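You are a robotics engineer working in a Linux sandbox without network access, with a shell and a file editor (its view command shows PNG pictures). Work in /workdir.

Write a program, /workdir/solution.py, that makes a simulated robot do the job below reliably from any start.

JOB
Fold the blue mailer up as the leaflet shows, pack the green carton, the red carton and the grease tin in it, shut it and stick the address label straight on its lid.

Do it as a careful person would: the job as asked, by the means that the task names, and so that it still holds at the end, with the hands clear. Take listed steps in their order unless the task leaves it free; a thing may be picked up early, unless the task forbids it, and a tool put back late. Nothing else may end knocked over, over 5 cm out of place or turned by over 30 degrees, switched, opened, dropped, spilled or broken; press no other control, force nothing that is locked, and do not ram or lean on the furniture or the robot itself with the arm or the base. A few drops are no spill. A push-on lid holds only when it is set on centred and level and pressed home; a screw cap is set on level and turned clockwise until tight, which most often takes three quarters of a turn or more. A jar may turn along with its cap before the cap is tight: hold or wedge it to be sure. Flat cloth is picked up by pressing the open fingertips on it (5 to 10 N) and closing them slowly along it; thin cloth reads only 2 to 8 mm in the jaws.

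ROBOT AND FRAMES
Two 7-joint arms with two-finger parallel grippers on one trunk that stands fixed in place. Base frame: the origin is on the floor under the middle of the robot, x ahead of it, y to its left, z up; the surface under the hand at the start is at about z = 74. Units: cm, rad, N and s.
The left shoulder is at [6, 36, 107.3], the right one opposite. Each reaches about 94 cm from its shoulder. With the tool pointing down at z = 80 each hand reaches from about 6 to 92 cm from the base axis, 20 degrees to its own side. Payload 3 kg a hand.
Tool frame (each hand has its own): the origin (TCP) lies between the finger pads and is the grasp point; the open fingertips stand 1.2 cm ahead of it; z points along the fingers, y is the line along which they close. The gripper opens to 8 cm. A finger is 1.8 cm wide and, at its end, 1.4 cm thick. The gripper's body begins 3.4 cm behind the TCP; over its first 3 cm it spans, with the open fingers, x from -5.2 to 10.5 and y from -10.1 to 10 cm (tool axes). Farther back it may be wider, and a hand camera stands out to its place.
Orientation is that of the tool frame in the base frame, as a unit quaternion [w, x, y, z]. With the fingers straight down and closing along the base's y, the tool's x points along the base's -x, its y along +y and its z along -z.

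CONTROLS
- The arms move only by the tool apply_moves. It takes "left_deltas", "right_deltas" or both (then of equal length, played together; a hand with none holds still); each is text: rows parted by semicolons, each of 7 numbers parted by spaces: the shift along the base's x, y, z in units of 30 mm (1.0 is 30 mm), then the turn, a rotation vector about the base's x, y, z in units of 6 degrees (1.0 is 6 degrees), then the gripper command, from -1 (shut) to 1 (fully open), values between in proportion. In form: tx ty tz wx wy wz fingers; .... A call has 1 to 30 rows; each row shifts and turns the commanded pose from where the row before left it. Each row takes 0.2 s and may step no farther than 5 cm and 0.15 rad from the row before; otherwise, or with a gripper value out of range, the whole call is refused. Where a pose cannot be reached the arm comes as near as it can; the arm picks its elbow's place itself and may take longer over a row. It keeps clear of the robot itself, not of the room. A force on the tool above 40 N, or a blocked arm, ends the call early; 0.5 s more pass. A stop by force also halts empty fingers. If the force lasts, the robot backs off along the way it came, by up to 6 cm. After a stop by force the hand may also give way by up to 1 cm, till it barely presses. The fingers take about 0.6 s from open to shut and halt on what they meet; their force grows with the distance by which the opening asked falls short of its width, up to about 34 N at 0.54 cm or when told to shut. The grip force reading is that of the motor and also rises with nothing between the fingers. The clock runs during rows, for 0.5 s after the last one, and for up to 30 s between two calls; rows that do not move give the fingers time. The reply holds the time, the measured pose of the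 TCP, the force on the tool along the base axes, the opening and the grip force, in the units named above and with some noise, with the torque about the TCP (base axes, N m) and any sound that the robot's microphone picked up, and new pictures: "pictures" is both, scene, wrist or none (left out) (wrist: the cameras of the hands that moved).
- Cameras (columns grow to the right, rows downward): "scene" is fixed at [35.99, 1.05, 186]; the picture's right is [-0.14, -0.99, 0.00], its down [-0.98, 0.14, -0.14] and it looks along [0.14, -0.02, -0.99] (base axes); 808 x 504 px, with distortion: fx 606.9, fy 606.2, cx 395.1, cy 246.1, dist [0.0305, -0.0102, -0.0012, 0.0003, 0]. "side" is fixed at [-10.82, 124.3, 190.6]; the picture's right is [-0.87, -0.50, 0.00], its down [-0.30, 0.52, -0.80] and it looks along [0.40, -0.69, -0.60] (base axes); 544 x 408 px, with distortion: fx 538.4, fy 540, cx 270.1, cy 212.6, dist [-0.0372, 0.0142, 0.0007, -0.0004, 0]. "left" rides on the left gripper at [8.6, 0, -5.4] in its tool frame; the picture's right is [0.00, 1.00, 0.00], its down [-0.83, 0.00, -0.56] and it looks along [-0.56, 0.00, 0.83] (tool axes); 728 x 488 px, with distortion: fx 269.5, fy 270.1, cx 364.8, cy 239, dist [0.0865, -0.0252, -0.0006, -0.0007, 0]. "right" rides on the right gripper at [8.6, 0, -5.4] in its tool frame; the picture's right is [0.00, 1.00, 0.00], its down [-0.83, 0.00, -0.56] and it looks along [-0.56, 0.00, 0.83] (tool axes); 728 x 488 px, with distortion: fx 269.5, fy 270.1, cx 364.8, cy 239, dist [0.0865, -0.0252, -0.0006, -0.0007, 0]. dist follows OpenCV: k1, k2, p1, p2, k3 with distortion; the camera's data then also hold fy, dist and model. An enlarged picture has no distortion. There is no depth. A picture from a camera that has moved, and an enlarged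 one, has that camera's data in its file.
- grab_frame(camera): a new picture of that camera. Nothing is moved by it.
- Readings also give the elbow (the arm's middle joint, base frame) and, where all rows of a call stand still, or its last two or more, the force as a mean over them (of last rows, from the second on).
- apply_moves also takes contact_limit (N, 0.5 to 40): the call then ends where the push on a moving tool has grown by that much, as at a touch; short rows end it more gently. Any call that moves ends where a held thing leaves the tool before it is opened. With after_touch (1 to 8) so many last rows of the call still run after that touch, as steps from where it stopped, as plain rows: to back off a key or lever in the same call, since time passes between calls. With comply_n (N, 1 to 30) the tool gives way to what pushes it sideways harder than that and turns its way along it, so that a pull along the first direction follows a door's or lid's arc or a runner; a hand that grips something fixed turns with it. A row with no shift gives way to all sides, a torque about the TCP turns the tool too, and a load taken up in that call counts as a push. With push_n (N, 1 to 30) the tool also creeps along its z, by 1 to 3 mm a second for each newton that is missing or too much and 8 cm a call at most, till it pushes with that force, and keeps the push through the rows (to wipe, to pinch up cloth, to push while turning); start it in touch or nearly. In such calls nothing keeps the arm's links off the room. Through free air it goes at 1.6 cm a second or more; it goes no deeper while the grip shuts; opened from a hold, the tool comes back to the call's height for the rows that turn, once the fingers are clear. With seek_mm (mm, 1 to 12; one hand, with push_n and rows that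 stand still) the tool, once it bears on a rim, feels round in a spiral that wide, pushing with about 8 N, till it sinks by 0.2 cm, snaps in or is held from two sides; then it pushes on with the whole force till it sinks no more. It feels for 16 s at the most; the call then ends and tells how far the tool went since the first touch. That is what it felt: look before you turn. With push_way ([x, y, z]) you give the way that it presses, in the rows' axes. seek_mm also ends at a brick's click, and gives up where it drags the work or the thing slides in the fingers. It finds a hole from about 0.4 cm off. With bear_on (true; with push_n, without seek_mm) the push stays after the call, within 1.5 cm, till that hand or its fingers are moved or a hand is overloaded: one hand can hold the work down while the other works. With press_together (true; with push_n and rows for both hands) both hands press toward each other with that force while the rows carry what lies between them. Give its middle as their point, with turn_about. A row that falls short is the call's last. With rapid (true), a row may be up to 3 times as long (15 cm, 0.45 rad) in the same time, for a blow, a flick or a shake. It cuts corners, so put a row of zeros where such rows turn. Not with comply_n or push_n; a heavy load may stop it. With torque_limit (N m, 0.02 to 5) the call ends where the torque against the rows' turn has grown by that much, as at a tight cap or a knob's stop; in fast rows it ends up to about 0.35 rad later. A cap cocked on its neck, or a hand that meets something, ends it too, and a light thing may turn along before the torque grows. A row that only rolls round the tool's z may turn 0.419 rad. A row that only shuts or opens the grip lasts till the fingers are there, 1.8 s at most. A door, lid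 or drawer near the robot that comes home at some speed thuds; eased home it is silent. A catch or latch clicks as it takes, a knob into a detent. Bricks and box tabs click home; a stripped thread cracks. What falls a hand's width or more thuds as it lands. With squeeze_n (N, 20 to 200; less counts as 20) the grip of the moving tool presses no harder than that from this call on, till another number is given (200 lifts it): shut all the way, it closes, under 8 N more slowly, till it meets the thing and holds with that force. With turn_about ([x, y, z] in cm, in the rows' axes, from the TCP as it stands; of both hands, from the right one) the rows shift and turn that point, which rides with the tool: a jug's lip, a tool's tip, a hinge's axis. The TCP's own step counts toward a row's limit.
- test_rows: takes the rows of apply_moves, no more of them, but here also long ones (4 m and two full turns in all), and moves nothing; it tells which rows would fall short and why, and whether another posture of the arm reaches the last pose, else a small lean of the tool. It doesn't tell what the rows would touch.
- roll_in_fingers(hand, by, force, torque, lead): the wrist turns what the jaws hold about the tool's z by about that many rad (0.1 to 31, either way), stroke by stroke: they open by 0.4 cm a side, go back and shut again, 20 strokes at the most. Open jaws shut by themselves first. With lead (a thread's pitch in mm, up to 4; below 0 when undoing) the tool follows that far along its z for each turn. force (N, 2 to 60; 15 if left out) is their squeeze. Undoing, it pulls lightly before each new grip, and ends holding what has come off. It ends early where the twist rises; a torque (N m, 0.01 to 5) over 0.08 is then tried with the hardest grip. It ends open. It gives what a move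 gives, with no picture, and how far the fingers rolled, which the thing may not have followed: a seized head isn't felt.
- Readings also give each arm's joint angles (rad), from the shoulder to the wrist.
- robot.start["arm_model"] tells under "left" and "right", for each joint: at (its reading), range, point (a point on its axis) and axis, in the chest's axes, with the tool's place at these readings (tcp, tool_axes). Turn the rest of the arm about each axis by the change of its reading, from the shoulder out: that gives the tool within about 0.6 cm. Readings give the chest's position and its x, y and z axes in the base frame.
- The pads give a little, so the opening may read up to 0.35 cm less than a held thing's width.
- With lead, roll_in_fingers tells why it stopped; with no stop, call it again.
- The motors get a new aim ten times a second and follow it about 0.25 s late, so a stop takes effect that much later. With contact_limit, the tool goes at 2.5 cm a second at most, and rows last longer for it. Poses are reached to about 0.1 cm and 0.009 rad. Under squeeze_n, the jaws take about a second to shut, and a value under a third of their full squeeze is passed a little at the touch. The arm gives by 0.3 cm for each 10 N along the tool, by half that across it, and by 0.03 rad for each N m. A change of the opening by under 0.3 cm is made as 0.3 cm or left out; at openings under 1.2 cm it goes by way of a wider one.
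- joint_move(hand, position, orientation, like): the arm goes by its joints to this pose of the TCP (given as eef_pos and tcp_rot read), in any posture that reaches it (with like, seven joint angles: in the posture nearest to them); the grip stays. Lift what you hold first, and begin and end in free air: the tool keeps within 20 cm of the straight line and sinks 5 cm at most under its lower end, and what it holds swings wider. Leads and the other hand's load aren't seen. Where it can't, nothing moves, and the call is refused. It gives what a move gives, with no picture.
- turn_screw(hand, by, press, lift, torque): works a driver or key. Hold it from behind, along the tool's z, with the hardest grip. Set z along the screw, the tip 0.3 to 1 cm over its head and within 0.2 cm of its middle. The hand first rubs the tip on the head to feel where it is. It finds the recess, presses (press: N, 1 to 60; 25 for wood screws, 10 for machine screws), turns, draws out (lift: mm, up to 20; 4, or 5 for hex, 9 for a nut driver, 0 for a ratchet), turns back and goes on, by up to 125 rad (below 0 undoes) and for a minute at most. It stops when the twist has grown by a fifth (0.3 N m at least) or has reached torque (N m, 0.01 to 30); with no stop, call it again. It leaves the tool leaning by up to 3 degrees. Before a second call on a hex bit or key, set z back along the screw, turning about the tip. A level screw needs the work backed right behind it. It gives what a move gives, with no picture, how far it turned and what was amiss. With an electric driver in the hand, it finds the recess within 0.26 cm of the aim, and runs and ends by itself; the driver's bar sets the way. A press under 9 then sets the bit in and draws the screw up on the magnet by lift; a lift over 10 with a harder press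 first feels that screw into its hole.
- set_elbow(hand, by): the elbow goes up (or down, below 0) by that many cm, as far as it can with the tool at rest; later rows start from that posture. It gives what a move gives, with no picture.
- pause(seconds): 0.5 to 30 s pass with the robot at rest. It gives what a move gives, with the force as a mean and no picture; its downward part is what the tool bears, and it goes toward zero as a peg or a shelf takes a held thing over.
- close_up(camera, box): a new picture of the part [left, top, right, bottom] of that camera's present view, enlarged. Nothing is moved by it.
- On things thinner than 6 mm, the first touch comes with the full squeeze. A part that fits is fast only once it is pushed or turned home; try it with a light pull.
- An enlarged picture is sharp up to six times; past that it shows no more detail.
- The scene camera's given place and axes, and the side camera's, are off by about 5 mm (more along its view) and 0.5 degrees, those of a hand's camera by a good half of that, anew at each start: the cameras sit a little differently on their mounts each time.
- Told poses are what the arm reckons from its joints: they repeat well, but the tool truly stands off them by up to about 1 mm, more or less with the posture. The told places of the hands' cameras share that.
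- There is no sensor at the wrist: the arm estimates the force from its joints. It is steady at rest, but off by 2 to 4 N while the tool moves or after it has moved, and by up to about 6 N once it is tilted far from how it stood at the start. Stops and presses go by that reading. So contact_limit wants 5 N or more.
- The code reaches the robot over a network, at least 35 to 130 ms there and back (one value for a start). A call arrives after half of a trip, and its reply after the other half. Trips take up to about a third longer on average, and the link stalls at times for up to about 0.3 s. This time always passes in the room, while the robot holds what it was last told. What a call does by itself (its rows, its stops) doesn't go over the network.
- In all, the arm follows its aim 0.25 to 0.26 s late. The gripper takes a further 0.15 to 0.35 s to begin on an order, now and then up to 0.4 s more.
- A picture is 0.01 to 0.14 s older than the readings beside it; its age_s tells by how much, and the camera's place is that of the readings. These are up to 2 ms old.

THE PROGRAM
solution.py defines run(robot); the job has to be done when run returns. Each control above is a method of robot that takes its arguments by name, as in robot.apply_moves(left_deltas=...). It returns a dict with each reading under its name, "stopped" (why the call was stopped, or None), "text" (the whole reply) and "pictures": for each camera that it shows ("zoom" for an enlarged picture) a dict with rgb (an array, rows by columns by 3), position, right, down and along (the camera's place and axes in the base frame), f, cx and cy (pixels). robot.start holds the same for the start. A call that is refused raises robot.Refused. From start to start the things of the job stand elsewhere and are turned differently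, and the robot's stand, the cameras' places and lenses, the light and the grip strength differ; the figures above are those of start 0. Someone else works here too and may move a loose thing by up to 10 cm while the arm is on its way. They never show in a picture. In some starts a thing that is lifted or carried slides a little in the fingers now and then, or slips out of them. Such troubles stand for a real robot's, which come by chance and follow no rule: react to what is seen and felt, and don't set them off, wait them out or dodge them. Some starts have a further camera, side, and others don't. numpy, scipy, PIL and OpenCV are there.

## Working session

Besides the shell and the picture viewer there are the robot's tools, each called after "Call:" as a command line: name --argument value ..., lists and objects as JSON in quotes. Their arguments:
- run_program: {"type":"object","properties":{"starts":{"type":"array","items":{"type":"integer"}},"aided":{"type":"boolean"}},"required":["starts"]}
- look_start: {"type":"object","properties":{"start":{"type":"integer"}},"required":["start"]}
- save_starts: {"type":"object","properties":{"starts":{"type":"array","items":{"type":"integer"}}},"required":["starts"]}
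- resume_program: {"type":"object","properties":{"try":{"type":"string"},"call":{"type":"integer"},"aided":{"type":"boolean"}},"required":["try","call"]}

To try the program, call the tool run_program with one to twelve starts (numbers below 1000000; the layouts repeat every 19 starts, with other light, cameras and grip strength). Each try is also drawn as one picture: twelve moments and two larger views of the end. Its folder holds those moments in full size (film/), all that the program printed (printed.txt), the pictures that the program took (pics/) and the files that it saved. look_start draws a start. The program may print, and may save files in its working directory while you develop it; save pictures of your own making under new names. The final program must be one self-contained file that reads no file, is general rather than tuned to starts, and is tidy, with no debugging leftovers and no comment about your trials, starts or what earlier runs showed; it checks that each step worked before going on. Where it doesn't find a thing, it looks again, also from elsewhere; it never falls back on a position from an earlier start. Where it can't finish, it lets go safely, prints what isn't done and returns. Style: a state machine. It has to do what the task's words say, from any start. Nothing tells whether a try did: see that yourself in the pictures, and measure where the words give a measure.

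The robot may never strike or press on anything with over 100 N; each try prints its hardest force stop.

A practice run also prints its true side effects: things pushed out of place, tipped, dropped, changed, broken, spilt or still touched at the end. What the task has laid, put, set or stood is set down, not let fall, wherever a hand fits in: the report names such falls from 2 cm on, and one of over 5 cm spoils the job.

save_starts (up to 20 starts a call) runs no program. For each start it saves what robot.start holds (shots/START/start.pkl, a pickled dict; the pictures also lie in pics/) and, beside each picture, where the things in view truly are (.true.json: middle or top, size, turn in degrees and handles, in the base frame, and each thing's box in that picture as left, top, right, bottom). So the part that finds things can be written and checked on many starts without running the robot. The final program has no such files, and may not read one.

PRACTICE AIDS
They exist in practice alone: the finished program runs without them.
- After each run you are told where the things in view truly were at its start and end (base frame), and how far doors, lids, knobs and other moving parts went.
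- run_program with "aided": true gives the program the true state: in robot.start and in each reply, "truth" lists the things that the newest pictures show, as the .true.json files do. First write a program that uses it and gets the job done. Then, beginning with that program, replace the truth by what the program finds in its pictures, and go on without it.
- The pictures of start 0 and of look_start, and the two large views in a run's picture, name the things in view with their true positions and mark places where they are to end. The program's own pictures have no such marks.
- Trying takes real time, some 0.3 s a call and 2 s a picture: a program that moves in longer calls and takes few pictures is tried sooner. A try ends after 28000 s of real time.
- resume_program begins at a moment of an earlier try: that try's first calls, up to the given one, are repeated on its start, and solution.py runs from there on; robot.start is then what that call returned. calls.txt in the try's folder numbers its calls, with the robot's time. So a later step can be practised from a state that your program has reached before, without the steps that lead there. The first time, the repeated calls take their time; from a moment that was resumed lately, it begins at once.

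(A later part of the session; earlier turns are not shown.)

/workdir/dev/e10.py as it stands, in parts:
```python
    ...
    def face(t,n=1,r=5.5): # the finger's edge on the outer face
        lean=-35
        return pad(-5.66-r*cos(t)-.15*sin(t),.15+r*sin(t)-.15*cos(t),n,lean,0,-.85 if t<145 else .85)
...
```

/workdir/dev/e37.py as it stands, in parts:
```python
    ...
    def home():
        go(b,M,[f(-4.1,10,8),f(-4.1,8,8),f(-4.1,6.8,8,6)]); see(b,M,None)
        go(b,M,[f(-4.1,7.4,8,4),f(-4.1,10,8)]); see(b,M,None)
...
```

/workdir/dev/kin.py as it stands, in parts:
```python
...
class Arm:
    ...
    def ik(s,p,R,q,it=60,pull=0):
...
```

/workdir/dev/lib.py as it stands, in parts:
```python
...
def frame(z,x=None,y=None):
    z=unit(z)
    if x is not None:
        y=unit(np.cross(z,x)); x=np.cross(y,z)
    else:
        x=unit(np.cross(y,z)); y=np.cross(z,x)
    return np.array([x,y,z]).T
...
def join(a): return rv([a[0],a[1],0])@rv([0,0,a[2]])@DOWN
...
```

```bash
mkdir -p /workdir/dev/f; cd /workdir/dev/f; cat > 00_head.py <<'E'
"""Folds a roll-end mailer, packs two cartons and a tin in it, shuts it and labels its lid.

Lengths are in cm and angles in degrees. The mailer's own frame has its origin on the table under
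the middle of the floor panel, u along the floor's long side, v toward the lid and z up.
"""
import re
from collections import Counter, namedtuple

import cv2
import numpy as np
from scipy.optimize import least_squares
from scipy.spatial.transform import Rotation

TABLE = 74.0
HANDS = ('left', 'right')


class Trouble(Exception):
    """A step did not go as planned."""


# ---------------------------------------------------------------- geometry

def vec(*values):
    return np.array(values, float)


def sin(angle):
    return np.sin(np.radians(angle))


def cos(angle):
    return np.cos(np.radians(angle))


def wrap(angle, low=-180.0, span=360.0):
    return (angle - low) % span + low


def rot(vector):
    """The rotation matrix of a rotation vector in degrees."""
    return cv2.Rodrigues(np.radians(vec(*vector)))[0]


def rotvec(R):
    return np.degrees(Rotation.from_matrix(R).as_rotvec())


def rot_x(angle):
    return rot((angle, 0, 0))


def rot_y(angle):
    return rot((0, angle, 0))


def rot_z(angle):
    return rot((0, 0, angle))


def rise(height):
    return vec(0, 0, height)


TIP = 1.28          # how far the fingertips stand ahead of the TCP
FINGER = 1.45       # a finger's thickness


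class Pose(namedtuple('Pose', 'p R jaws rows', defaults=(1,))):
    """A waypoint: the TCP's place and axes, the opening, and the least number of rows to get there."""

    def shifted(self, du=0.0, dv=0.0, dz=0.0, **changes):
        return self._replace(p=self.p + vec(du, dv, dz), **changes)

    def turned(self, Q, about):
        return self._replace(p=vec(*about) + Q @ (self.p - about), R=Q @ self.R)

    def using(self, jaws, rows=1):
        return self._replace(jaws=jaws, rows=rows)


def tool(azimuth, lean=0.0, roll=0.0):
    """Fingers down, with the hand camera toward the azimuth (0 is +u, 90 is +v).

    The hand leans toward its camera by lean, and toward the azimuth plus 90 by roll.
    """
    return rot_z(azimuth) @ rot_x(-roll) @ rot_y(lean) @ np.diag([1.0, -1.0, -1.0])


def leaning(azimuth, outward, forward):
    """Like tool, but leaning toward +u and toward -v."""
    return rot((forward, outward, 0)) @ tool(azimuth)


def tips_at(point, R, jaws, rows=1, corner=(0, 0, TIP)):
    """The pose that puts this corner of the fingers (tool axes) at the point."""
    return Pose(vec(*point) - R @ corner, R, jaws, rows)


class Frame:
    """The frame of a thing on the table.

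    With side -1 it is mirrored in u and the hands swap parts, so one routine serves both ends of
    the mailer: the hand named work is on the side of +u, the hand named aid on the other.
    """

    def __init__(self, x, y, yaw, side=1):
        self.x, self.y, self.yaw, self.side = x, y, yaw, side
        self.origin = vec(x, y, TABLE)
        self.R = rot_z(yaw) @ np.diag([side, 1, 1])
        self.aid, self.work = HANDS[::side]

    def facing(self, side):
        return Frame(self.x, self.y, self.yaw, side)

    def to_base(self, points):
        return self.origin + np.asarray(points, float) @ self.R.T

    def from_base(self, points):
        return (np.asarray(points, float) - self.origin) @ self.R

    def place(self, pose):
        return pose._replace(p=self.to_base(pose.p), R=self.R @ pose.R @ np.diag([1, self.side, 1]))

    def offset_from(self, other, radius=10.0):
        """About how far a point at that radius has gone between the two frames."""
        turn = np.radians(abs(wrap(self.yaw - other.yaw)))
        return np.hypot(self.x - other.x, self.y - other.y) + radius * turn


E
cat > 10_arms.py <<'E'
# ---------------------------------------------------------------- the arms

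DOWN = tool(180)
PARK = {'left': Pose(vec(58, 38, 108), tool(90, 22), None),
        'right': Pose(vec(58, -38, 108), tool(-90, 22), None)}
MID_YAW = {'left': -75.0, 'right': 75.0}        # the middle of each wrist's range
FAST = dict(step=4.5, turn=8.0)


def split_turn(R, hand):
    """An orientation as a lean (two numbers) and a yaw inside the wrist's range."""
    axis = np.cross(rise(-1), R[:, 2])
    size = np.linalg.norm(axis)
    lean = axis / max(size, 1e-9) * np.degrees(np.arctan2(size, -R[2, 2]))
    Q = rot(-lean) @ R @ DOWN.T
    return vec(lean[0], lean[1], wrap(np.degrees(np.arctan2(Q[1, 0], Q[0, 0])), MID_YAW[hand] - 180))


def join_turn(parts):
    return rot((parts[0], parts[1], 0)) @ rot_z(parts[2]) @ DOWN


class Arms:
    """Plays paths of waypoints (base frame) and keeps the newest readings."""

    def __init__(self, robot):
        self.robot = robot
        self.now = dict(robot.start)
        self.aim = {hand: self.pose(hand) for hand in HANDS}
        self.clicks = 0

    def call(self, control, **args):
        try:
            reply = getattr(self.robot, control)(**args)
        except self.robot.Refused as refusal:
            raise Trouble(f'{control} was refused: {refusal}') from None
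        self.now.update(reply)
        self.clicks += sum(line.count('click') for line in re.findall(r'heard:.*', reply['text']))
        return reply

    def pose(self, hand):
        w, x, y, z = self.now[hand + '_tcp_rot']
        return Pose(vec(*self.now[hand + '_eef_pos']), Rotation.from_quat([x, y, z, w]).as_matrix(),
                    self.opening(hand))

    def tips(self, hand):
        pose = self.pose(hand)
        return pose.p + pose.R[:, 2] * TIP

    def opening(self, hand):
        return self.now[hand + '_opening']

    def force(self, hand):
        return vec(*self.now[hand + '_force'])

    def wait(self, seconds):
        self.call('pause', seconds=seconds)

    def move(self, paths, step=3.0, turn=6.9, holding=False):
        """Plays the hands' paths together, waypoint by waypoint; raises Trouble if they are held up."""
        rows = self.interpolate(paths, step, turn)
        done, count = 0, len(next(iter(rows.values())))
        while done < count:
            reply = self.call('apply_moves', **{
                hand + '_deltas': ';'.join(self.row(hand, pose) for pose in poses[done:done + 30])
                for hand, poses in rows.items()})
            stop = reply['stopped'] or ''
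            if not stop and all(self.on_aim(hand) for hand in rows):
                done += 30
                continue
            for hand in rows:
                self.aim[hand] = self.pose(hand)._replace(jaws=self.aim[hand].jaws)
            row = re.search(r'row (\d+)', stop)
            if holding or 'left the tool' not in stop or not row:
                raise Trouble(stop or 'a hand did not get to its aim')
            done += int(row.group(1))           # only a flap slid off a finger

    def on_aim(self, hand):
        miss = np.linalg.norm(self.pose(hand).p - self.aim[hand].p)
        return miss < 0.45 + 0.035 * np.linalg.norm(self.force(hand))

    def interpolate(self, paths, step, turn):
        rows = {hand: [self.aim[hand]] for hand in paths}
        for index in range(max(map(len, paths.values()))):
            legs, count = {}, 1
            for hand, path in paths.items():
                start, goal = rows[hand][-1], path[min(index, len(path) - 1)]
                first = split_turn(start.R, hand)
                change = split_turn(goal.R, hand) - first
                swing = 20 * max(np.linalg.norm(rotvec(join_turn(first + change * (t + 0.05))
                                                       @ join_turn(first + change * t).T))
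                                 for t in (0, 0.5, 0.95))
                count = max(count, np.linalg.norm(goal.p - start.p) / step, swing / turn,
                            goal.rows if index < len(path) else 1)
                legs[hand] = start, goal, first, change
            count = int(np.ceil(count - 1e-6))
            for hand, (start, goal, first, change) in legs.items():
                jaws = start.jaws if goal.jaws is None else goal.jaws
                rows[hand] += [Pose(start.p + (goal.p - start.p) * t, join_turn(first + change * t), jaws)
                               for t in np.arange(1, count + 1) / count]
        return {hand: poses[1:] for hand, poses in rows.items()}

    def row(self, hand, pose):
        last = self.aim[hand]
        shift, turn = np.round(pose.p - last.p, 2), np.round(rotvec(pose.R @ last.R.T), 2)
        self.aim[hand] = Pose(last.p + shift, rot(turn) @ last.R, pose.jaws)
        fingers = np.clip(pose.jaws / 4 - 1, -1, 1)
        return ' '.join(f'{number:.5f}' for number in (*shift / 3, *turn / 6, fingers))

    def park(self, hands=HANDS):
        """Takes the hands up beside the work, their cameras on it and their elbows high."""
        self.move({hand: [PARK[hand]] for hand in hands}, **FAST)
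        for hand in hands:
            joints = self.now[hand + '_joint angles']
            if max(abs(joints[2]), abs(joints[4])) > 0.75:
                self.straighten(hand)

    def straighten(self, hand):
        x, y, z, w = Rotation.from_matrix(PARK[hand].R).as_quat()
        sign = 1 if hand == 'left' else -1
        self.call('joint_move', hand=hand, position=PARK[hand].p.tolist(), orientation=[w, x, y, z],
                  like=[0.2 * sign, 0.0, 0.0, 2.1, 0.0, 1.0, -1.4 * sign])
        self.aim[hand] = self.pose(hand)._replace(jaws=self.aim[hand].jaws)


E
cat > 20_card.py <<'E'
# ---------------------------------------------------------------- the mailer's blank

CARD = 0.3
HALF_DEPTH = 5.66       # from the floor's middle to the front and back creases
WALL = 6.9              # the front wall's height
RIDGE = 23.53           # the tuck flap's crease on the blank
RIM = 7.05              # the height of the shut lid
END = {1: 'right', -1: 'left'}

Panel = namedtuple('Panel', 'parent hinge outward outline')


def blank_panels():
    """Each panel: what it hangs on, a point of its crease, its way out from there, its flat outline."""
    def both(half):
        return np.array(half + [(-u, v) for u, v in reversed(half)])

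    panels = {
        'floor': Panel(None, None, None, both([(9.83, -5.66), (9.83, 5.66)])),
        'front': Panel('floor', (0, -5.66), (0, -1), both([(9.58, -5.66), (9.58, -12.56)])),
        'back': Panel('floor', (0, 5.66), (0, 1), both([(9.58, 5.66), (9.58, 12.6)])),
        'lid': Panel('back', (0, 12.59), (0, 1), both([(8.8, 12.59), (8.8, 23.58)])),
        'tuck': Panel('lid', (0, RIDGE), (0, 1), both([(8.26, RIDGE), (8.26, 27.7), (7.6, 29.2), (6.1, 29.88)]))}
    ear = [(9.48, 12.38), (12.3, 12.2), (14.8, 10.8), (14.8, 6.35), (14.35, 5.96), (9.48, 5.96)]
    wing = [(8.7, 12.83), (9.7, 12.95), (10.7, 13.35), (11.8, 14.05), (12.9, 15.1), (14.72, 17.5),
            (14.72, 20.8), (8.7, 22.93)]
    for sign, end in END.items():
        for name, parent, outline in (
                ('outer', 'floor', [(9.83, -5.8), (16.85, -5.8), (16.85, 5.8), (9.83, 5.8)]),
                ('top', end + ' outer', [(16.73, -5.42), (17.41, -5.4), (17.41, 5.4), (16.73, 5.42)]),
                ('inner', end + ' top', [(17.41, -5.4), (24.16, -5.1), (24.16, 5.1), (17.41, 5.4)]),
                ('front ear', 'front', [(u, -v) for u, v in ear]),
                ('back ear', 'back', ear),
                ('wing', 'lid', wing)):
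            panels[f'{end} {name}'] = Panel(parent, (sign * outline[0][0], 0), (sign, 0),
                                            np.array(outline) * (sign, 1))
    return panels


PANELS = blank_panels()


def placement(name, folds):
    """The turn and shift that take a panel from the flat blank into the mailer's frame."""
    panel = PANELS[name]
    if panel.parent is None:
        return np.eye(3), np.zeros(3)
    R, t = placement(panel.parent, folds)
    hinge = vec(*panel.hinge, CARD / 2)
    Q = rot(vec(panel.outward[1], -panel.outward[0], 0) * folds.get(name, 0.0))
    return R @ Q, t + R @ (hinge - Q @ hinge)


def on_panel(name, folds, u, v, depth=0.0):
    """Where a point of the flat blank is once folded; depth 0 is the face that ends up outside."""
    R, t = placement(name, folds)
    return R @ vec(u, v, depth) + t


def finger_points(jaws, fingers):
    """The fingers' edges in the tool frame, from the tips back."""
    z = np.arange(TIP, -2.6, -0.1)
    half_width = np.interp(-z, [-TIP, -0.93, 0.67, 2.57], [0.55, 0.87, 0.87, 1.0])
    thickness = np.interp(-z, [0.67, 2.57], [FINGER, 2.8])
    return np.array([[sx * half_width[i], sy * (jaws / 2 + outer * thickness[i]), z[i]]
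                     for i in range(len(z)) for sy in fingers for sx in (-1, 1) for outer in (0, 1)])


def touching(name, folds, R, jaws, along, lever, rows=2, gap=0.0, fingers=(1,)):
    """The pose at which the fingers bear on a panel's outer face.

    The fingertip's nearest corner is lever from the crease, and its middle at along on the crease.
    """
    panel = PANELS[name]
    out = vec(*panel.outward, 0)
    crease = np.abs(np.cross(out, rise(1)))
    hinge = vec(*panel.hinge, 0) @ out
    Q, t = placement(name, folds)
    points = finger_points(jaws, fingers) @ R.T @ Q
    tip = points[:4 * len(fingers)]
    p = out * (hinge + lever - (tip @ out).min()) + crease * (along - (tip @ crease).mean())
    points = points + p
    span = panel.outline @ crease[:2]
    over = ((points @ out <= (panel.outline @ out[:2]).max())
            & (points @ crease >= span.min()) & (points @ crease <= span.max()))
    return Pose(Q @ (p - rise(points[over, 2].max() + gap)) + t, R, jaws, rows)


E
cd /workdir; grep -h "^#[0-9]* " runs/083_start19/log.txt | head -3; python3 - <<'E'
import pickle,numpy as np,sys
exec(open('dev/f/00_head.py').read());exec(open('dev/f/10_arms.py').read())
Rot=Rotation
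exec(open('dev/kin.py').read())
for h in HANDS:
    a=Arm(h); q=a.ik(PARK[h].p,PARK[h].R,a.at+np.array([0,0,0,0,0,0,-1.5 if h=='left' else 1.5])); print(h,np.round(q,2),a.rg.round(2).tolist())
E
```

```text
#1 t=3.0 | l e0.05 F2,0,0 o8.00 el12,37 | r e0.08 F1,-1,0 o8.00 el12,-37 
#6 t=6.3 | l e0.05 F1,0,-1 o8.00 el17,33 | r e0.05 F2,-1,-1 o8.00 el18,-31 
#9 t=11.6 | l e0.09 F2,-1,1 o6.20 el16,35 | r e0.06 F1,0,-1 o3.00 el9,-36 
left [ 0.06 -0.05 -0.21  2.12  0.4   1.17 -1.9 ] [[-2.86, 2.86], [-1.73, 1.73], [-2.86, 2.86], [0.1, 3.04], [-2.86, 2.86], [-0.58, 3.12], [-3.65, 2.08]]
right [ 0.32 -0.06 -0.47  2.12  0.39  1.16 -1.89] [[-2.86, 2.86], [-1.73, 1.73], [-2.86, 2.86], [0.1, 3.04], [-2.86, 2.86], [-0.58, 3.12], [-3.65, 2.08]]
```

```bash
cd /workdir/dev/f; python3 - <<'E'
s=open('10_arms.py').read()
s=s.replace("""            joints = self.now[hand + '_joint angles']
            if max(abs(joints[2]), abs(joints[4])) > 0.75:
                self.straighten(hand)
""","""            if np.abs(vec(*self.now[hand + '_joint angles']) - PARK_JOINTS).max() > 0.35:
                self.straighten(hand)
""").replace("""        sign = 1 if hand == 'left' else -1
""","").replace("like=[0.2 * sign, 0.0, 0.0, 2.1, 0.0, 1.0, -1.4 * sign])","like=list(PARK_JOINTS))").replace("MID_YAW = {","PARK_JOINTS = (-0.1, -0.05, -0.05, 2.12, 0.4, 1.17, -1.9)\nMID_YAW = {")
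open('10_arms.py','w').write(s)
E
cat > 50_moves.py <<'E'
# ---------------------------------------------------------------- ways of the hands, in the mailer's frame
# They are written for the end at +u; a mirrored frame makes them serve the other end.

def ease_down(pose, depth):
    """Comes down to a pose that just touches, and on by depth, slowly enough not to strike."""
    return [pose.shifted(dz=3), pose.shifted(dz=0.9), pose.shifted(dz=0.4, rows=3), pose.shifted(dz=0.4),
            pose.shifted(dz=-depth, rows=int(np.ceil((0.4 + depth) / 0.05)))]


def hold_down(u, v, azimuth, lean, jaws=8.0, depth=0.45):
    """The hover, the way down and the way up of a hand that pins flat card to the table."""
    R, toward = tool(azimuth, lean), vec(cos(azimuth), sin(azimuth), 0)
    touch = tips_at((u, v, 0.15), R, jaws, corner=(0.85, 0, TIP))
    down = ease_down(touch, depth + 0.15)
    down[-1] = down[-1].shifted(*(-0.25 * (depth + 0.15) * toward))      # the leaning hand gives sideways
    return touch.shifted(dz=12), down, [touch.shifted(dz=0.5, rows=3), touch.shifted(dz=12)]


def front_wall_path(angle):
    """Shut fingers get under the front wall, which stands at that angle, and fold it well past upright."""
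    def under_edge(fold, reach, rows=3, back=0.0):
        edge = (6.5, -HALF_DEPTH - WALL * cos(fold) - back, WALL * sin(fold))
        return tips_at(edge, tool(-90, 17), 0, rows, corner=(-0.87, 0, TIP - reach))

    def on_face(fold, lean, lever, rows=3, gap=0.0):
        return touching('front', {'front': fold}, tool(-90, lean), 0, 6.5, lever, rows, gap, (1, -1))

    if angle < 55:
        fold = [under_edge(angle, -3, 1, 2), under_edge(angle, 1.9, 2, 1), under_edge(angle, 1.9, 2, 0.3)]
        fold += [under_edge(*leg) for leg in ((8, 1.7, 4), (20, 1.45), (30, 1.25), (45, 1.0), (60, 1.2))
                 if leg[0] > angle]
    else:
        fold = [on_face(60, 20, 5.5, 3, 1.0).shifted(dz=4), on_face(60, 20, 5.5, 3, 1.0)]
    fold += [on_face(a, lean, 5.5) for a, lean in ((75, 22), (90, 25), (110, 30), (125, 30), (135, 30))]
    fold += [on_face(a, 30, -3.9 / cos(a)) for a in (140, 146, 152)]
    back = [on_face(a, lean, 5.2, 2) for a, lean in ((135, 30), (120, 30), (100, 25), (85, 20), (70, 15))]
    return fold, back + [tips_at((8, -10, 12), tool(-90, 5), 0)]


def wall_grip(front, u, lean, height=5.5):
    """The pose in which the aid hand pinches the front wall from above."""
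    return Pose(on_panel('front', {'front': front}, u, -HALF_DEPTH - height, CARD / 2),
                rot_x(90 - front) @ tool(180, lean), 0)


def floor_raised(grip, angles):
    """Ways of the hand on the front wall that swing the floor up about the back crease."""
    return [grip.turned(rot_x(0.35 * angle), (0, -HALF_DEPTH, CARD / 2))
            .turned(rot_x(-angle), (0, HALF_DEPTH, CARD / 2)).using(0, 2) for angle in angles]


def behind_tuck(back, lever=4.0, rows=2, gap=0.0):
    """Shut fingers behind the tuck flap, which hold the back wall and the lid at that angle."""
    folds = {'back': back, 'lid': np.interp(back, (40, 80), (0, 12)), 'tuck': 3}
    return touching('tuck', folds, tool(0, 12), 0, 3, lever, rows, gap, (1, -1))


def on_back_ear(ear, back, rows=2, gap=0.0):
    """One open finger behind the back ear. The push also raises a back wall that leans."""
    azimuth, outward, forward, along, lever, raised = (
        np.interp(ear, (0, 20, 35, 50, 65, 90, 120, 140), column) for column in (
            (-5, -30, -52, -75, -92, -103, -108, -108), (28, 26, 21, 15, 10, 6, 2, 0),
            (3, 10, 12, 12, 12, 14, 16, 18), (8.8, 8.8, 9.2, 9.6, 9.8, 10, 10, 10),
            (4, 4, 4, 4, 3.9, 3.8, 3.8, 3.8), (2, 9, 10, 10, 8, 3, -1, -4)))
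    folds = {'back': back + raised * (back < 85), 'right back ear': ear}
    return touching('right back ear', folds, leaning(azimuth, outward, forward), 8, along, lever, rows, gap)


def on_front_ear(ear, rows=2, gap=0.0):
    return touching('right front ear', {'front': 89, 'right front ear': ear}, tool(-90), 8, -9.0, 3.3, rows, gap)


def under_side(u, z, rows=2):
    return tips_at((u, -1, z), tool(-90, 0, 30), 0, rows, corner=(0, FINGER, TIP))


def on_inner_wall(outer, roll_in, roll, lever, jaws=0.0, rows=2):
    folds = {'right outer': outer, 'right top': roll_in / 2, 'right inner': roll_in / 2}
    return touching('right inner', folds, tool(-90, 0, roll), jaws, 0, lever, rows)


def astride_side(u, z, roll, jaws, width=None, rows=3):
    """The jaws astride the side wall, with the outer finger's pad at (u, z)."""
    width = jaws if width is None else width
    setback = 2.2 if roll < 0 else 0.0
    return tips_at((u, 0, z + setback), tool(-90, 0, roll), jaws, rows, corner=(0, -width / 2, TIP - setback))


def behind_far_wing(back, rows=3, gap=0.0):
    """The aid hand's shut fingers behind the lid's wing, where they push the back wall upright."""
    point = on_panel('left wing', {'back': back}, -13, 18.8) + vec(0, FINGER + gap, 0)
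    return tips_at(point, tool(180, 15), 0, rows)


def on_wing(wing, rows=2, gap=0.0):
    azimuth, outward, forward = (
        np.interp(wing, (0, 30, 60, 90, 120, 160), column) for column in (
            (-55, -70, -90, -95, -97, -97), (12, 9, 5, 0, 0, 0), (0, 3, 6, 10, 15, 22)))
    return touching('right wing', {'back': 89.5, 'right wing': wing}, leaning(azimuth, outward, forward),
                    8, 18.8, 4.4, rows, gap)


def tuck_pinch(tuck, jaws=0.0, rows=2, off=0.0):
    point = on_panel('tuck', {'back': 89.5, 'tuck': tuck}, 5, 28.6 + off, CARD / 2)
    return Pose(point, rot_x(tuck) @ tool(0), jaws, rows)


def on_tuck_edge(tuck, rows=2, above=0.0):
    """The front finger on the tuck flap's edge, the other behind the lid."""
    folds = {'back': 89.5, 'lid': np.interp(tuck, (25, 45, 90), (0, 2, 5)), 'tuck': tuck}
    return tips_at(on_panel('tuck', folds, 0, 29.88) + rise(above), tool(0), 6.3, rows, corner=(0, 4.05, TIP))


def astride_ridge(lid, tuck, depth, tilt=0.0, slack=0.0, rows=3):
    """The jaws astride the tuck crease, depth below it: one on the tuck flap, the other on the lid."""
    ridge = on_panel('lid', {'back': 89.5, 'lid': lid}, 0, RIDGE, CARD / 2)
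    slope = lid - 0.5 - tilt
    flap = 180 - slope - tuck
    front = -min(depth / cos(flap), 6.35) * sin(max(flap, 0)) - CARD / 2 / cos(flap)
    rear = (depth * sin(slope) + CARD / 2) / cos(slope) + slack
    tips = ridge + rot_x(tilt) @ vec(0, (front + rear) / 2, -depth)
    return tips_at(tips, rot_x(tilt) @ tool(0), rear - front, rows)


def label_pinch(u, v, z, pitch, jaws, rows=3):
    """The fingers pitched toward +v, with the lower one's tip at (u, v, z)."""
    return tips_at((u, v, z), rot_x(90 - pitch) @ tool(0), jaws, rows, corner=(0, jaws / 2, TIP))


E
cat > 60_job.py <<'E'
# ---------------------------------------------------------------- the job

LABEL_U = 2.0           # where the leaflet shows the label on the lid
SLOTS = {'green carton': (2.9, 0.65), 'red carton': (-2.9, 0.65), 'grease tin': (0.0, -0.3)}


class Job:
    """The state machine. Each state does one step, checks it and returns the name of the next state."""

    def __init__(self, robot):
        self.arms = Arms(robot)
        self.eyes = Eyes(self.arms)
        self.mailer = self.bench = None
        self.folds = dict.fromkeys(PANELS, 0.0)
        self.to_pack = list(SLOTS)
        self.side = -1

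    # -------- helpers

    def go(self, frame, work=None, aid=None, **options):
        paths = {}
        for hand, path in ((frame.work, work), (frame.aid, aid)):
            if path is not None:
                paths[hand] = [frame.place(pose) for pose in ([path] if isinstance(path, Pose) else path)]
        self.arms.move(paths, **options)

    def look(self, *free):
        """Measures the mailer's place and the named folds anew."""
        self.mailer, self.folds = self.eyes.find_mailer(self.mailer, self.folds, free)

    def stand_back(self, *free):
        self.arms.park()
        self.look(*free)

    def approach(self, side, work=None, aid=None):
        """Brings the hands to their hovers, makes sure that the mailer is still there, and gives its frame."""
        before = self.mailer
        self.go(before.facing(side), work, aid, **FAST)
        self.look()
        if self.mailer.offset_from(before) > 1.0:
            raise Trouble('the mailer has been moved')
        return self.mailer.facing(side)

    def take_front_wall(self, side, u, lean, height=5.5):
        grip = wall_grip(self.folds['front'], u, lean, height)
        frame = self.approach(side, aid=[grip.shifted(-10, -5, 15, jaws=4), grip.shifted(0, -1, 9, jaws=4)])
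        self.go(frame, aid=[grip.shifted(0, -0.4, 3, jaws=4), grip.shifted(0, -0.4, jaws=4, rows=3),
                            grip.using(4), grip.using(0, 5)])
        return frame, grip

    def leave_front_wall(self, frame, grip, work=None):
        self.go(frame, aid=grip.using(3.5))
        clear = grip.shifted(*(-3 * grip.R[:, 2]), jaws=3.5, rows=3)
        self.go(frame, work, [clear.shifted(0, -0.5), grip.shifted(-2, -3, 9, jaws=3.5),
                              grip.shifted(-10, -5, 15, jaws=3.5)])

    def carry(self, frame, grip, goal, lift):
        """Takes the mailer by its front wall to the goal, its back edge trailing on the table."""
        self.go(frame, aid=grip.shifted(dz=lift, rows=4), holding=True)
        self.go(goal, aid=[grip.shifted(dz=lift), grip.shifted(dz=0.5, rows=3), grip.using(0, 4)],
                step=2, turn=3.4, holding=True)
        self.mailer = goal

    def bring_to(self, goal, u, lean, lift):
        frame, grip = self.take_front_wall(goal.side, u, lean)
        self.carry(frame, grip, goal, lift)
        self.leave_front_wall(goal, grip)
        self.stand_back('front', 'back')

    # -------- states

    def survey(self):
        self.mailer, self.bench = self.eyes.survey()
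        return 'overhang'

    def overhang(self):
        """Pushes the blank by its side flaps till the front wall stands out over the table's edge."""
        frame = self.mailer.facing(self.near_side())
        need = (frame.to_base((6.5, -HALF_DEPTH - WALL, 0))[0] - self.bench.edge + 3.2) / frame.R[0, 1]
        if need < 0.8:
            return 'front_wall'
        touches = [tips_at((18.5, 7.95, 0.17), tool(0, -18), 0), tips_at((-18.5, 7.95, 0), tool(180), 0)]
        frame = self.approach(1, *[touch.shifted(dz=10) for touch in touches])
        self.go(frame, *[ease_down(touch, 0.15) for touch in touches])
        ways = []
        for hand, touch in zip((frame.work, frame.aid), touches):
            level = frame.from_base(self.arms.pose(hand).p)[2] + 0.07
            start = touch.shifted(dz=level - touch.p[2], rows=2)
            ways.append([start, start.shifted(dv=-1.15 - need, rows=int(need / 0.4) + 3),
                         start.shifted(0, -0.5 - need, 0.3), start.shifted(0, -0.5 - need, 10)])
        self.go(frame, *ways)
        self.mailer = Frame(*frame.to_base((0, -need, 0))[:2], frame.yaw)
        self.stand_back()
        return 'overhang'

    def near_side(self):
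        return 1 if self.mailer.yaw < -90 else -1

    def front_wall(self):
        hover, down, up = hold_down(-2.5, 1.9, 90, 22)
        fold, back = front_wall_path(self.folds['front'])
        frame = self.approach(self.near_side(), tips_at((6.5, -16, 12), tool(-90, 17), 0), hover)
        self.go(frame, aid=down)
        self.go(frame, fold)
        self.arms.wait(15)
        self.go(frame, back)
        self.go(frame, tips_at((16, -5, 18), tool(-45), 0), up)
        self.folds['front'] = 87.0
        self.stand_back('front')
        return 'square_up' if self.folds['front'] > 80 else 'front_wall'

    def square_up(self):
        """Sets the blank square, where the back wall can be worked on."""
        goal = self.bench.place_for('back wall', self.near_side())
        if self.mailer.offset_from(goal) < 2.0:
            return 'back_wall'
        self.bring_to(goal, -3, 0, 3.5)
        return 'square_up'

    def back_wall(self):
        """Starts the back crease by swinging the floor up, then folds the wall over by the lid."""
        frame, grip = self.take_front_wall(1, -6.5, 20)
        other = frame.facing(-1)
        hover, down, up = hold_down(-6.5, 9.3, 90, 22, jaws=3)
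        self.go(other, aid=hover, **FAST)
        self.go(other, aid=down)
        self.go(frame, aid=floor_raised(grip, (5, 12, 20, 30, 40, 50, 60, 70, 77, 83)), holding=True)
        self.arms.wait(10)
        self.go(frame, aid=floor_raised(grip, (72, 60, 50, 44)))
        self.go(other, aid=up + [tips_at((-20, 18, 25), tool(180), 0)])
        self.go(frame, aid=floor_raised(grip, (35, 25, 15, 5, 0)))
        self.folds['back'] = 45.0
        self.go(frame, [tips_at((8, 27, 24), tool(0, 12), 0), behind_tuck(36, 5, gap=1), behind_tuck(42, 5, 3)])
        self.leave_front_wall(frame, grip)
        hover, down, up = hold_down(-20.5, 0, 180, 10, depth=0.6)
        self.go(frame, aid=[hover] + down)
        self.go(frame, [behind_tuck(angle, np.interp(angle, (42, 90), (5, 3.6)))
                        for angle in (50, 60, 70, 85, 95, 105, 115, 125, 132, 137)])
        self.arms.wait(15)
        self.go(frame, [behind_tuck(angle) for angle in (125, 110, 95, 80, 70, 62)]
                + [tips_at((6, 17, 28), tool(0, 12), 0)])
        self.go(frame, tips_at((24, 10, 28), tool(0), 0), up)
        self.folds['back'] = 74.0
        self.stand_back('front', 'back', 'lid')
        return 'side_wall'

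    def side_wall(self):
        """Folds the ears of one end in, and rolls its side wall over them till the tabs click home."""
        end, first = END[self.side], self.side < 0
        goal = self.bench.place_for(end + ' wall', self.side)
        frame, grip = self.take_front_wall(self.side, -5.5, 15)
        self.carry(frame, grip, goal, 1.5)
        self.look('back')
        frame = self.mailer.facing(self.side)
        grip = frame.take(goal.place(grip))
        self.fold_ears(frame, self.folds['back'] if first else 90.0)
        self.raise_side(frame, grip, first)
        clicks = self.arms.clicks
        self.lock_side(frame)
        if first:
            self.go(frame, aid=tips_at((-20, 8, 21), tool(180), 0))
        else:
            self.leave_front_wall(frame, grip)
        self.folds.update({'front': 89.5, 'back': 89.5, end + ' outer': 89.6, end + ' top': 92.5,
                           end + ' inner': 87.0, end + ' front ear': 89.5, end + ' back ear': 89.5})
        self.stand_back('lid')
        if self.arms.clicks == clicks:
            raise Trouble('the side wall did not click home')
        self.side = -self.side
        return 'side_wall' if first else 'centre'

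    def fold_ears(self, frame, back):
        end = END[frame.side]
        start = on_back_ear(0, back, 3, gap=1.2)
        self.go(frame, [start.shifted(7, 0, 12, rows=1), start.shifted(4, 0, 2, rows=1), start])
        self.go(frame, [on_back_ear(ear, back) for ear in (0, 20, 35, 50, 65, 90, 110, 125, 140, 146)])
        self.arms.wait(5)
        last = on_back_ear(72, back)
        self.go(frame, [on_back_ear(110, back), on_back_ear(90, back), last, last.shifted(1, -4, 8, R=tool(-90))])
        self.folds[end + ' back ear'] = 85.0
        start = on_front_ear(-12, 3, gap=0.8)
        self.go(frame, [start.shifted(dz=7, rows=1), start]
                + [on_front_ear(ear) for ear in (-12, 0, 20, 40, 60, 80, 100, 120, 140)])
        self.arms.wait(5)
        last = on_front_ear(65)
        self.go(frame, [on_front_ear(110), on_front_ear(85), last, last.shifted(1, 0, 12)])
        self.folds[end + ' front ear'] = 82.0
        self.look('back', end + ' back ear', end + ' front ear')

    def raise_side(self, frame, grip, first):
        """Lifts the mailer so that a finger gets under the side flap, which it then folds up and over."""
        def lifted(share, rows=2):
            up = max(share, 0)
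            tilt = rot_x(12 * up * first) @ rot_y(-4 * up)
            return grip.turned(tilt, grip.p).shifted(dz=(7 if first else 4.6) * share, rows=rows)

        self.go(frame, under_side(28, 16), [lifted(0.3, 3), lifted(1, 5)])
        self.go(frame, [under_side(26, 3.8), under_side(23.5, 3.7, 5)])
        self.go(frame, [under_side(u, 3.7, 3) for u in (23.3, 22.9, 22.4, 22.0)],
                [lifted(share) for share in (0.6, 0.3, 0.1, -0.02)])
        self.go(frame, [on_inner_wall(*leg) for leg in (
            (32, 14, 28, 4.8), (42, 14, 25, 4.8), (52, 14, 25, 4.8), (65, 14, 25, 4.8), (78, 14, 20, 4.7),
            (90, 15, 15, 4.5))])
        self.go(frame, on_inner_wall(90, 20, 15, 4.5, 5.4, 5))
        self.go(frame, [on_inner_wall(90, roll_in, 15, 4.7, 5.4) for roll_in in (35, 50, 65, 80)])
        if first:
            self.leave_front_wall(frame, grip)
            start = behind_far_wing(self.folds['back'] - 8, 2, gap=2)
            self.go(frame, aid=[start.shifted(-7, -12, 6), start.shifted(-7, 0, 2), start]
                    + [behind_far_wing(back) for back in (70, 80, 88, 90)])

    def lock_side(self, frame):
        """Sinks the jaws astride the wall, shuts them on it and rocks them till both tabs are home."""
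        self.go(frame, [astride_side(10.6, 6.2, 15, 5.4), astride_side(10.4, 4.5, 12, 5.4),
                        astride_side(10.3, 3.1, 0, 5.4, rows=4)])
        self.go(frame, [astride_side(10.1, 3.2, 0, jaws) for jaws in (4.6, 3.8, 3.0, 2.2)])
        self.go(frame, astride_side(10, 3.2, 0, 0, 1.6))
        for roll in (3, 5, 7, 9):
            self.go(frame, astride_side(10, 3.2, roll, 0, 1.0))
            if self.arms.opening(frame.work) < 1.0:
                break
        self.go(frame, [astride_side(10, 3.2, -roll, 0, (0.92 + 2.2 * sin(roll)) / cos(roll))
                        for roll in (0, 5, 10, 15)])
        self.go(frame, astride_side(10, 3.2, -15, 3.2, 1.5))
        self.go(frame, [tips_at((9.5, 0, 4.5), tool(-90), 4.5, 3), tips_at((10, -2, 14), tool(-90), 4.5),
                        tips_at((20, -6, 22), tool(-70), 4.5)])

    def centre(self):
        goal = self.bench.place_for('packing', 1)
        if self.mailer.offset_from(goal) < 2.5:
            return 'pack'
        self.bring_to(goal, -5.5, 15, 1.5)
        return 'centre'

    def pack(self):
        """Lays the cartons side by side on the floor and the tin on them."""
        name = self.to_pack[0]
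        off_centre, depth = (0.0, 0.95) if name == 'grease tin' else (0.95, 0.85)
        self.pick(name, off_centre, depth)
        frame = self.mailer.facing(-1)
        u, v = SLOTS[name]
        low = tips_at((-u, v - off_centre, 2.6), tool(-90), 4.3)
        self.go(frame, [low.shifted(20 + u, -9, 9), low.shifted(0, -4, 9), low.shifted(dz=7.4)], holding=True)
        self.look()
        frame = self.mailer.facing(-1)
        self.go(frame, [low.shifted(dz=7.4), low.shifted(dz=1), low.using(4.3, 4)], holding=True)
        self.go(frame, low.using(5.6, 4))
        self.go(frame, [low.shifted(dz=3, jaws=5.6, rows=3), low.shifted(dz=6.4, jaws=5.6),
                        low.shifted(0, -6, 11, jaws=5.6), low.shifted(20 + u, -9, 14, jaws=5.6)])
        self.stand_back()
        self.to_pack.pop(0)
        return 'pack' if self.to_pack else 'wing'

    def pick(self, name, off_centre, depth):
        def grasp(thing):
            R = rot_z(wrap(thing.yaw, -110, 180)) @ DOWN
            return tips_at(thing.top - rise(depth) + R[:, 0] * off_centre, R, 6.2)

        pose = grasp(self.eyes.find_good(name, self.mailer, self.folds))
        for height in (14, 6):
            self.arms.move({'left': [pose.shifted(dz=height)]}, **FAST)
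            pose = grasp(self.eyes.find_good(name, self.mailer, self.folds))
        self.arms.move({'left': [pose.shifted(dz=6), pose.shifted(dz=2), pose.using(6.2, 4), pose.using(4.3, 5)]})
        self.arms.move({'left': [pose.shifted(dz=2, jaws=4.3, rows=3), pose.shifted(dz=9, jaws=4.3)]}, holding=True)
        if self.arms.opening('left') < 4.55:
            raise Trouble(f'the {name} is not in the jaws')

    def anchor(self, side):
        """The aid hand holds the mailer by its front wall, coming and going in front of the wings."""
        grip = wall_grip(89.5, -5, 0, 5.7)
        way = [grip.shifted(*shift, jaws=3.4) for shift in ((-12, -7, 14), (0, -5, 6), (0, -0.5, 3.5))]
        frame = self.approach(side, aid=way[:2])
        self.go(frame, aid=[way[2], grip.shifted(dv=-0.5, jaws=3.4, rows=4), grip.using(3.4, 2), grip.using(0, 5)])
        return frame, [grip.using(3.4, 4)] + [grip.shifted(*shift, jaws=3.4) for shift in (
            (0, -0.8, 0), (0, -0.8, 3.5), (0, -7, 5), (-12, -7, 14))]

    def wing(self):
        """Folds a wing of the lid so far that it springs back to just inside the side wall."""
        side = 1 if self.folds['right wing'] < 90 else -1
        name = END[side] + ' wing'
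        frame, leave = self.anchor(side)
        now = self.folds[name] - 8 * (self.folds[name] > 20)
        start = on_wing(now, 3, gap=1)
        self.go(frame, [start.shifted(7, 0, 8, rows=1), start.shifted(4, 0, 2, rows=1), start], step=4)
        self.go(frame, [on_wing(angle) for angle in (0, 10, 20, 30, 45, 60, 75, 90, 105, 120, 140, 150, 160)
                        if angle >= now - 5])
        self.arms.wait(8)
        last = on_wing(80)
        self.go(frame, [on_wing(135), on_wing(110), last, last.shifted(4, -2, 8, R=tool(-90))])
        self.go(frame, aid=leave)
        self.folds[name] = 93.0
        self.stand_back('lid', name)
        return 'wing' if min(self.folds['left wing'], self.folds['right wing']) < 90 else 'crease_tuck'

    def crease_tuck(self):
        """Starts the tuck flap's crease in the jaws, so that the flap leans forward."""
        frame, leave = self.anchor(-1)
        self.go(frame, [tips_at((16, 3, 29), tool(-30), 4), tuck_pinch(0, 4, 1, off=5), tuck_pinch(0, 4, 3),
                        tuck_pinch(0, 0, 5)])
        self.go(frame, [tuck_pinch(angle) for angle in (8, 16, 24, 32, 40, 50)])
        self.arms.wait(3)
        self.go(frame, [tuck_pinch(40), tuck_pinch(28), tuck_pinch(25, 4, 4), tuck_pinch(25, 4, 2, off=4)])
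        self.go(frame, aid=leave)
        self.folds['tuck'] = 25.0
        self.stand_back('lid', 'tuck')
        return 'shut'

    def shut(self):
        """Folds the tuck flap down against the lid and, holding both so, swings the lid shut."""
        frame = self.approach(-1, [on_tuck_edge(25, 1, above=9).shifted(du=10), on_tuck_edge(25, 1, above=5)])
        self.go(frame, [on_tuck_edge(25, 2, above=1), on_tuck_edge(25, 3, above=0.2)]
                + [on_tuck_edge(tuck) for tuck in (30, 38, 46, 58, 70, 82)])
        self.go(frame, [astride_ridge(4, tuck, -5.2 * cos(tuck + 3.5), slack=slack)
                        for tuck, slack in ((100, 0.8), (115, 0.6), (128, 0.4), (140, 0.2))]
                + [astride_ridge(3, 142, 4.3)])
        self.folds.update(lid=3.0, tuck=142.0)
        for legs in (((7, 142, 4), (12, 142, 9), (18, 142, 15)), ((26, 142, 23), (35, 140, 30)),
                     ((43, 134, 26), (50, 128, 21), (58, 122, 15)), ((63, 118, 11), (68, 114, 8))):
            self.look()
            frame = self.mailer.facing(-1)
            self.go(frame, [astride_ridge(lid, tuck, 4.3 * cos(lid - tilt), tilt) for lid, tuck, tilt in legs])
            self.folds.update(lid=legs[-1][0], tuck=legs[-1][1])
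        self.go(frame, [tips_at((0, -2.1, z), tool(0), 8, 3) for z in (9.6, 8.3, 7.8, 7.35, 8.5, 16)])
        self.folds.update(lid=80.0, tuck=100.0)
        self.stand_back('lid')
        self.press_lid()
        return 'take_label'

    def press_lid(self):
        touch = tips_at((-LABEL_U, -4.1, RIM), tool(-90), 8)
        frame = self.approach(-1, touch.shifted(dz=9))
        self.go(frame, [touch.shifted(dz=4), touch.shifted(dz=0.4, rows=6), touch.shifted(dz=-1.0, rows=5)])
        self.arms.wait(3)
        self.go(frame, [touch.shifted(dz=0.4, rows=4), touch.shifted(dz=9)])
        self.folds.update(lid=90.0, tuck=90.0)
        self.stand_back('lid')

    def take_label(self):
        """Pinches the label by the end that stands out from its feeder, and peels it off."""
        feeder = self.eyes.find_label()
        self.go(feeder, [tips_at((0, 4, 17), tool(0, -35), 3), tips_at((0, 2, 16), rot_x(32) @ tool(0, -35), 3),
                         label_pinch(0, -4.6, 11, 58, 3, 1), label_pinch(0, -4.8, 8, 58, 3, 2),
                         label_pinch(0, -4.5, 6.5, 58, 3, 2)], **FAST)
        feeder = self.eyes.find_label()
        self.go(feeder, [label_pinch(0, v, z, 58, jaws, rows) for v, z, jaws, rows in (
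            (-4.5, 6.5, 3, 1), (-3.4, 6.5, 3, 4), (-3.2, 7.3, 2.2, 4), (-2.7, 8.1, 1.6, 4), (-2.2, 8.8, 1.3, 4))])
        self.go(feeder, label_pinch(0, -2.2, 8.8, 58, 0, 5))
        self.go(feeder, [label_pinch(0, -1.4, 11, 58, 0, 6), label_pinch(0, 2, 16, 58, 0, 8)], holding=True)
        return 'stick_label'

    def stick_label(self):
        """Lays the label's free end on the lid, pins it there, lets go of the other end and dabs it down."""
        def pinch(v, z, jaws=0.0, rows=3):
            return label_pinch(LABEL_U, v, z, 35, jaws, rows)

        pin = tips_at((LABEL_U, 2.8, RIM), tool(90, 30), 2.4, corner=(0.85, 0, TIP))
        frame = self.approach(1, [label_pinch(LABEL_U, -3, 18, 58, 0, 1), pinch(-3, 15, rows=1)])
        self.eyes.find_held_label(frame)
        self.go(frame, [pinch(-0.9, 12.5), pinch(-0.9, 11.2, rows=5)],
                [tips_at((-12, 8, 22), tool(135), 2.4), pin.shifted(0, 3.2, 7)])
        self.go(frame, [pinch(-1.55, 10, rows=4), pinch(-1.85, 9.1, rows=4), pinch(-2.0, 8.4, rows=4)])
        self.go(frame, aid=[pin.shifted(dz=1, rows=3), pin.shifted(dz=0.2, rows=3), pin.shifted(dz=-0.35, rows=6)])
        self.go(frame, pinch(-2.0, 8.4, 1.5, 5))
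        self.go(frame, [pinch(v, z, 1.5) for v, z in ((-2.5, 8.4), (-3.2, 8.4), (-4.2, 8.4), (-6, 8.6))])
        self.go(frame, [pinch(-9, 14, 1.5), tips_at((16, -6, 22), tool(0), 1.5)],
                [pin.shifted(dz=1, rows=3), pin.shifted(dz=7)])
        self.stand_back()
        dabs = [tips_at((-LABEL_U, v, RIM), tool(-90), 2.2) for v in (3, 0, -3)]
        frame = self.approach(-1, dabs[0].shifted(dz=7))
        self.go(frame, [dab.shifted(dz=dz, rows=rows) for dab in dabs
                        for dz, rows in ((2, 2), (0.35, 3), (-0.25, 4), (0.35, 3), (2, 2))])
        self.press_lid()
        return 'done'


def run(robot):
    job = Job(robot)
    state, visits = 'survey', Counter()
    while state != 'done':
        visits[state] += 1
        state = getattr(job, state)()
E
python3 - <<'E'
s=open('/workdir/dev/f/00_head.py').read()
s=s.replace("""    def offset_from(""","""    def take(self, pose):
        \"\"\"The reverse of place.\"\"\"
        return pose._replace(p=self.from_base(pose.p), R=self.R.T @ pose.R @ np.diag([1, self.side, 1]))

    def offset_from(""")
open('/workdir/dev/f/00_head.py','w').write(s)
E
```

```text
(no output)
```

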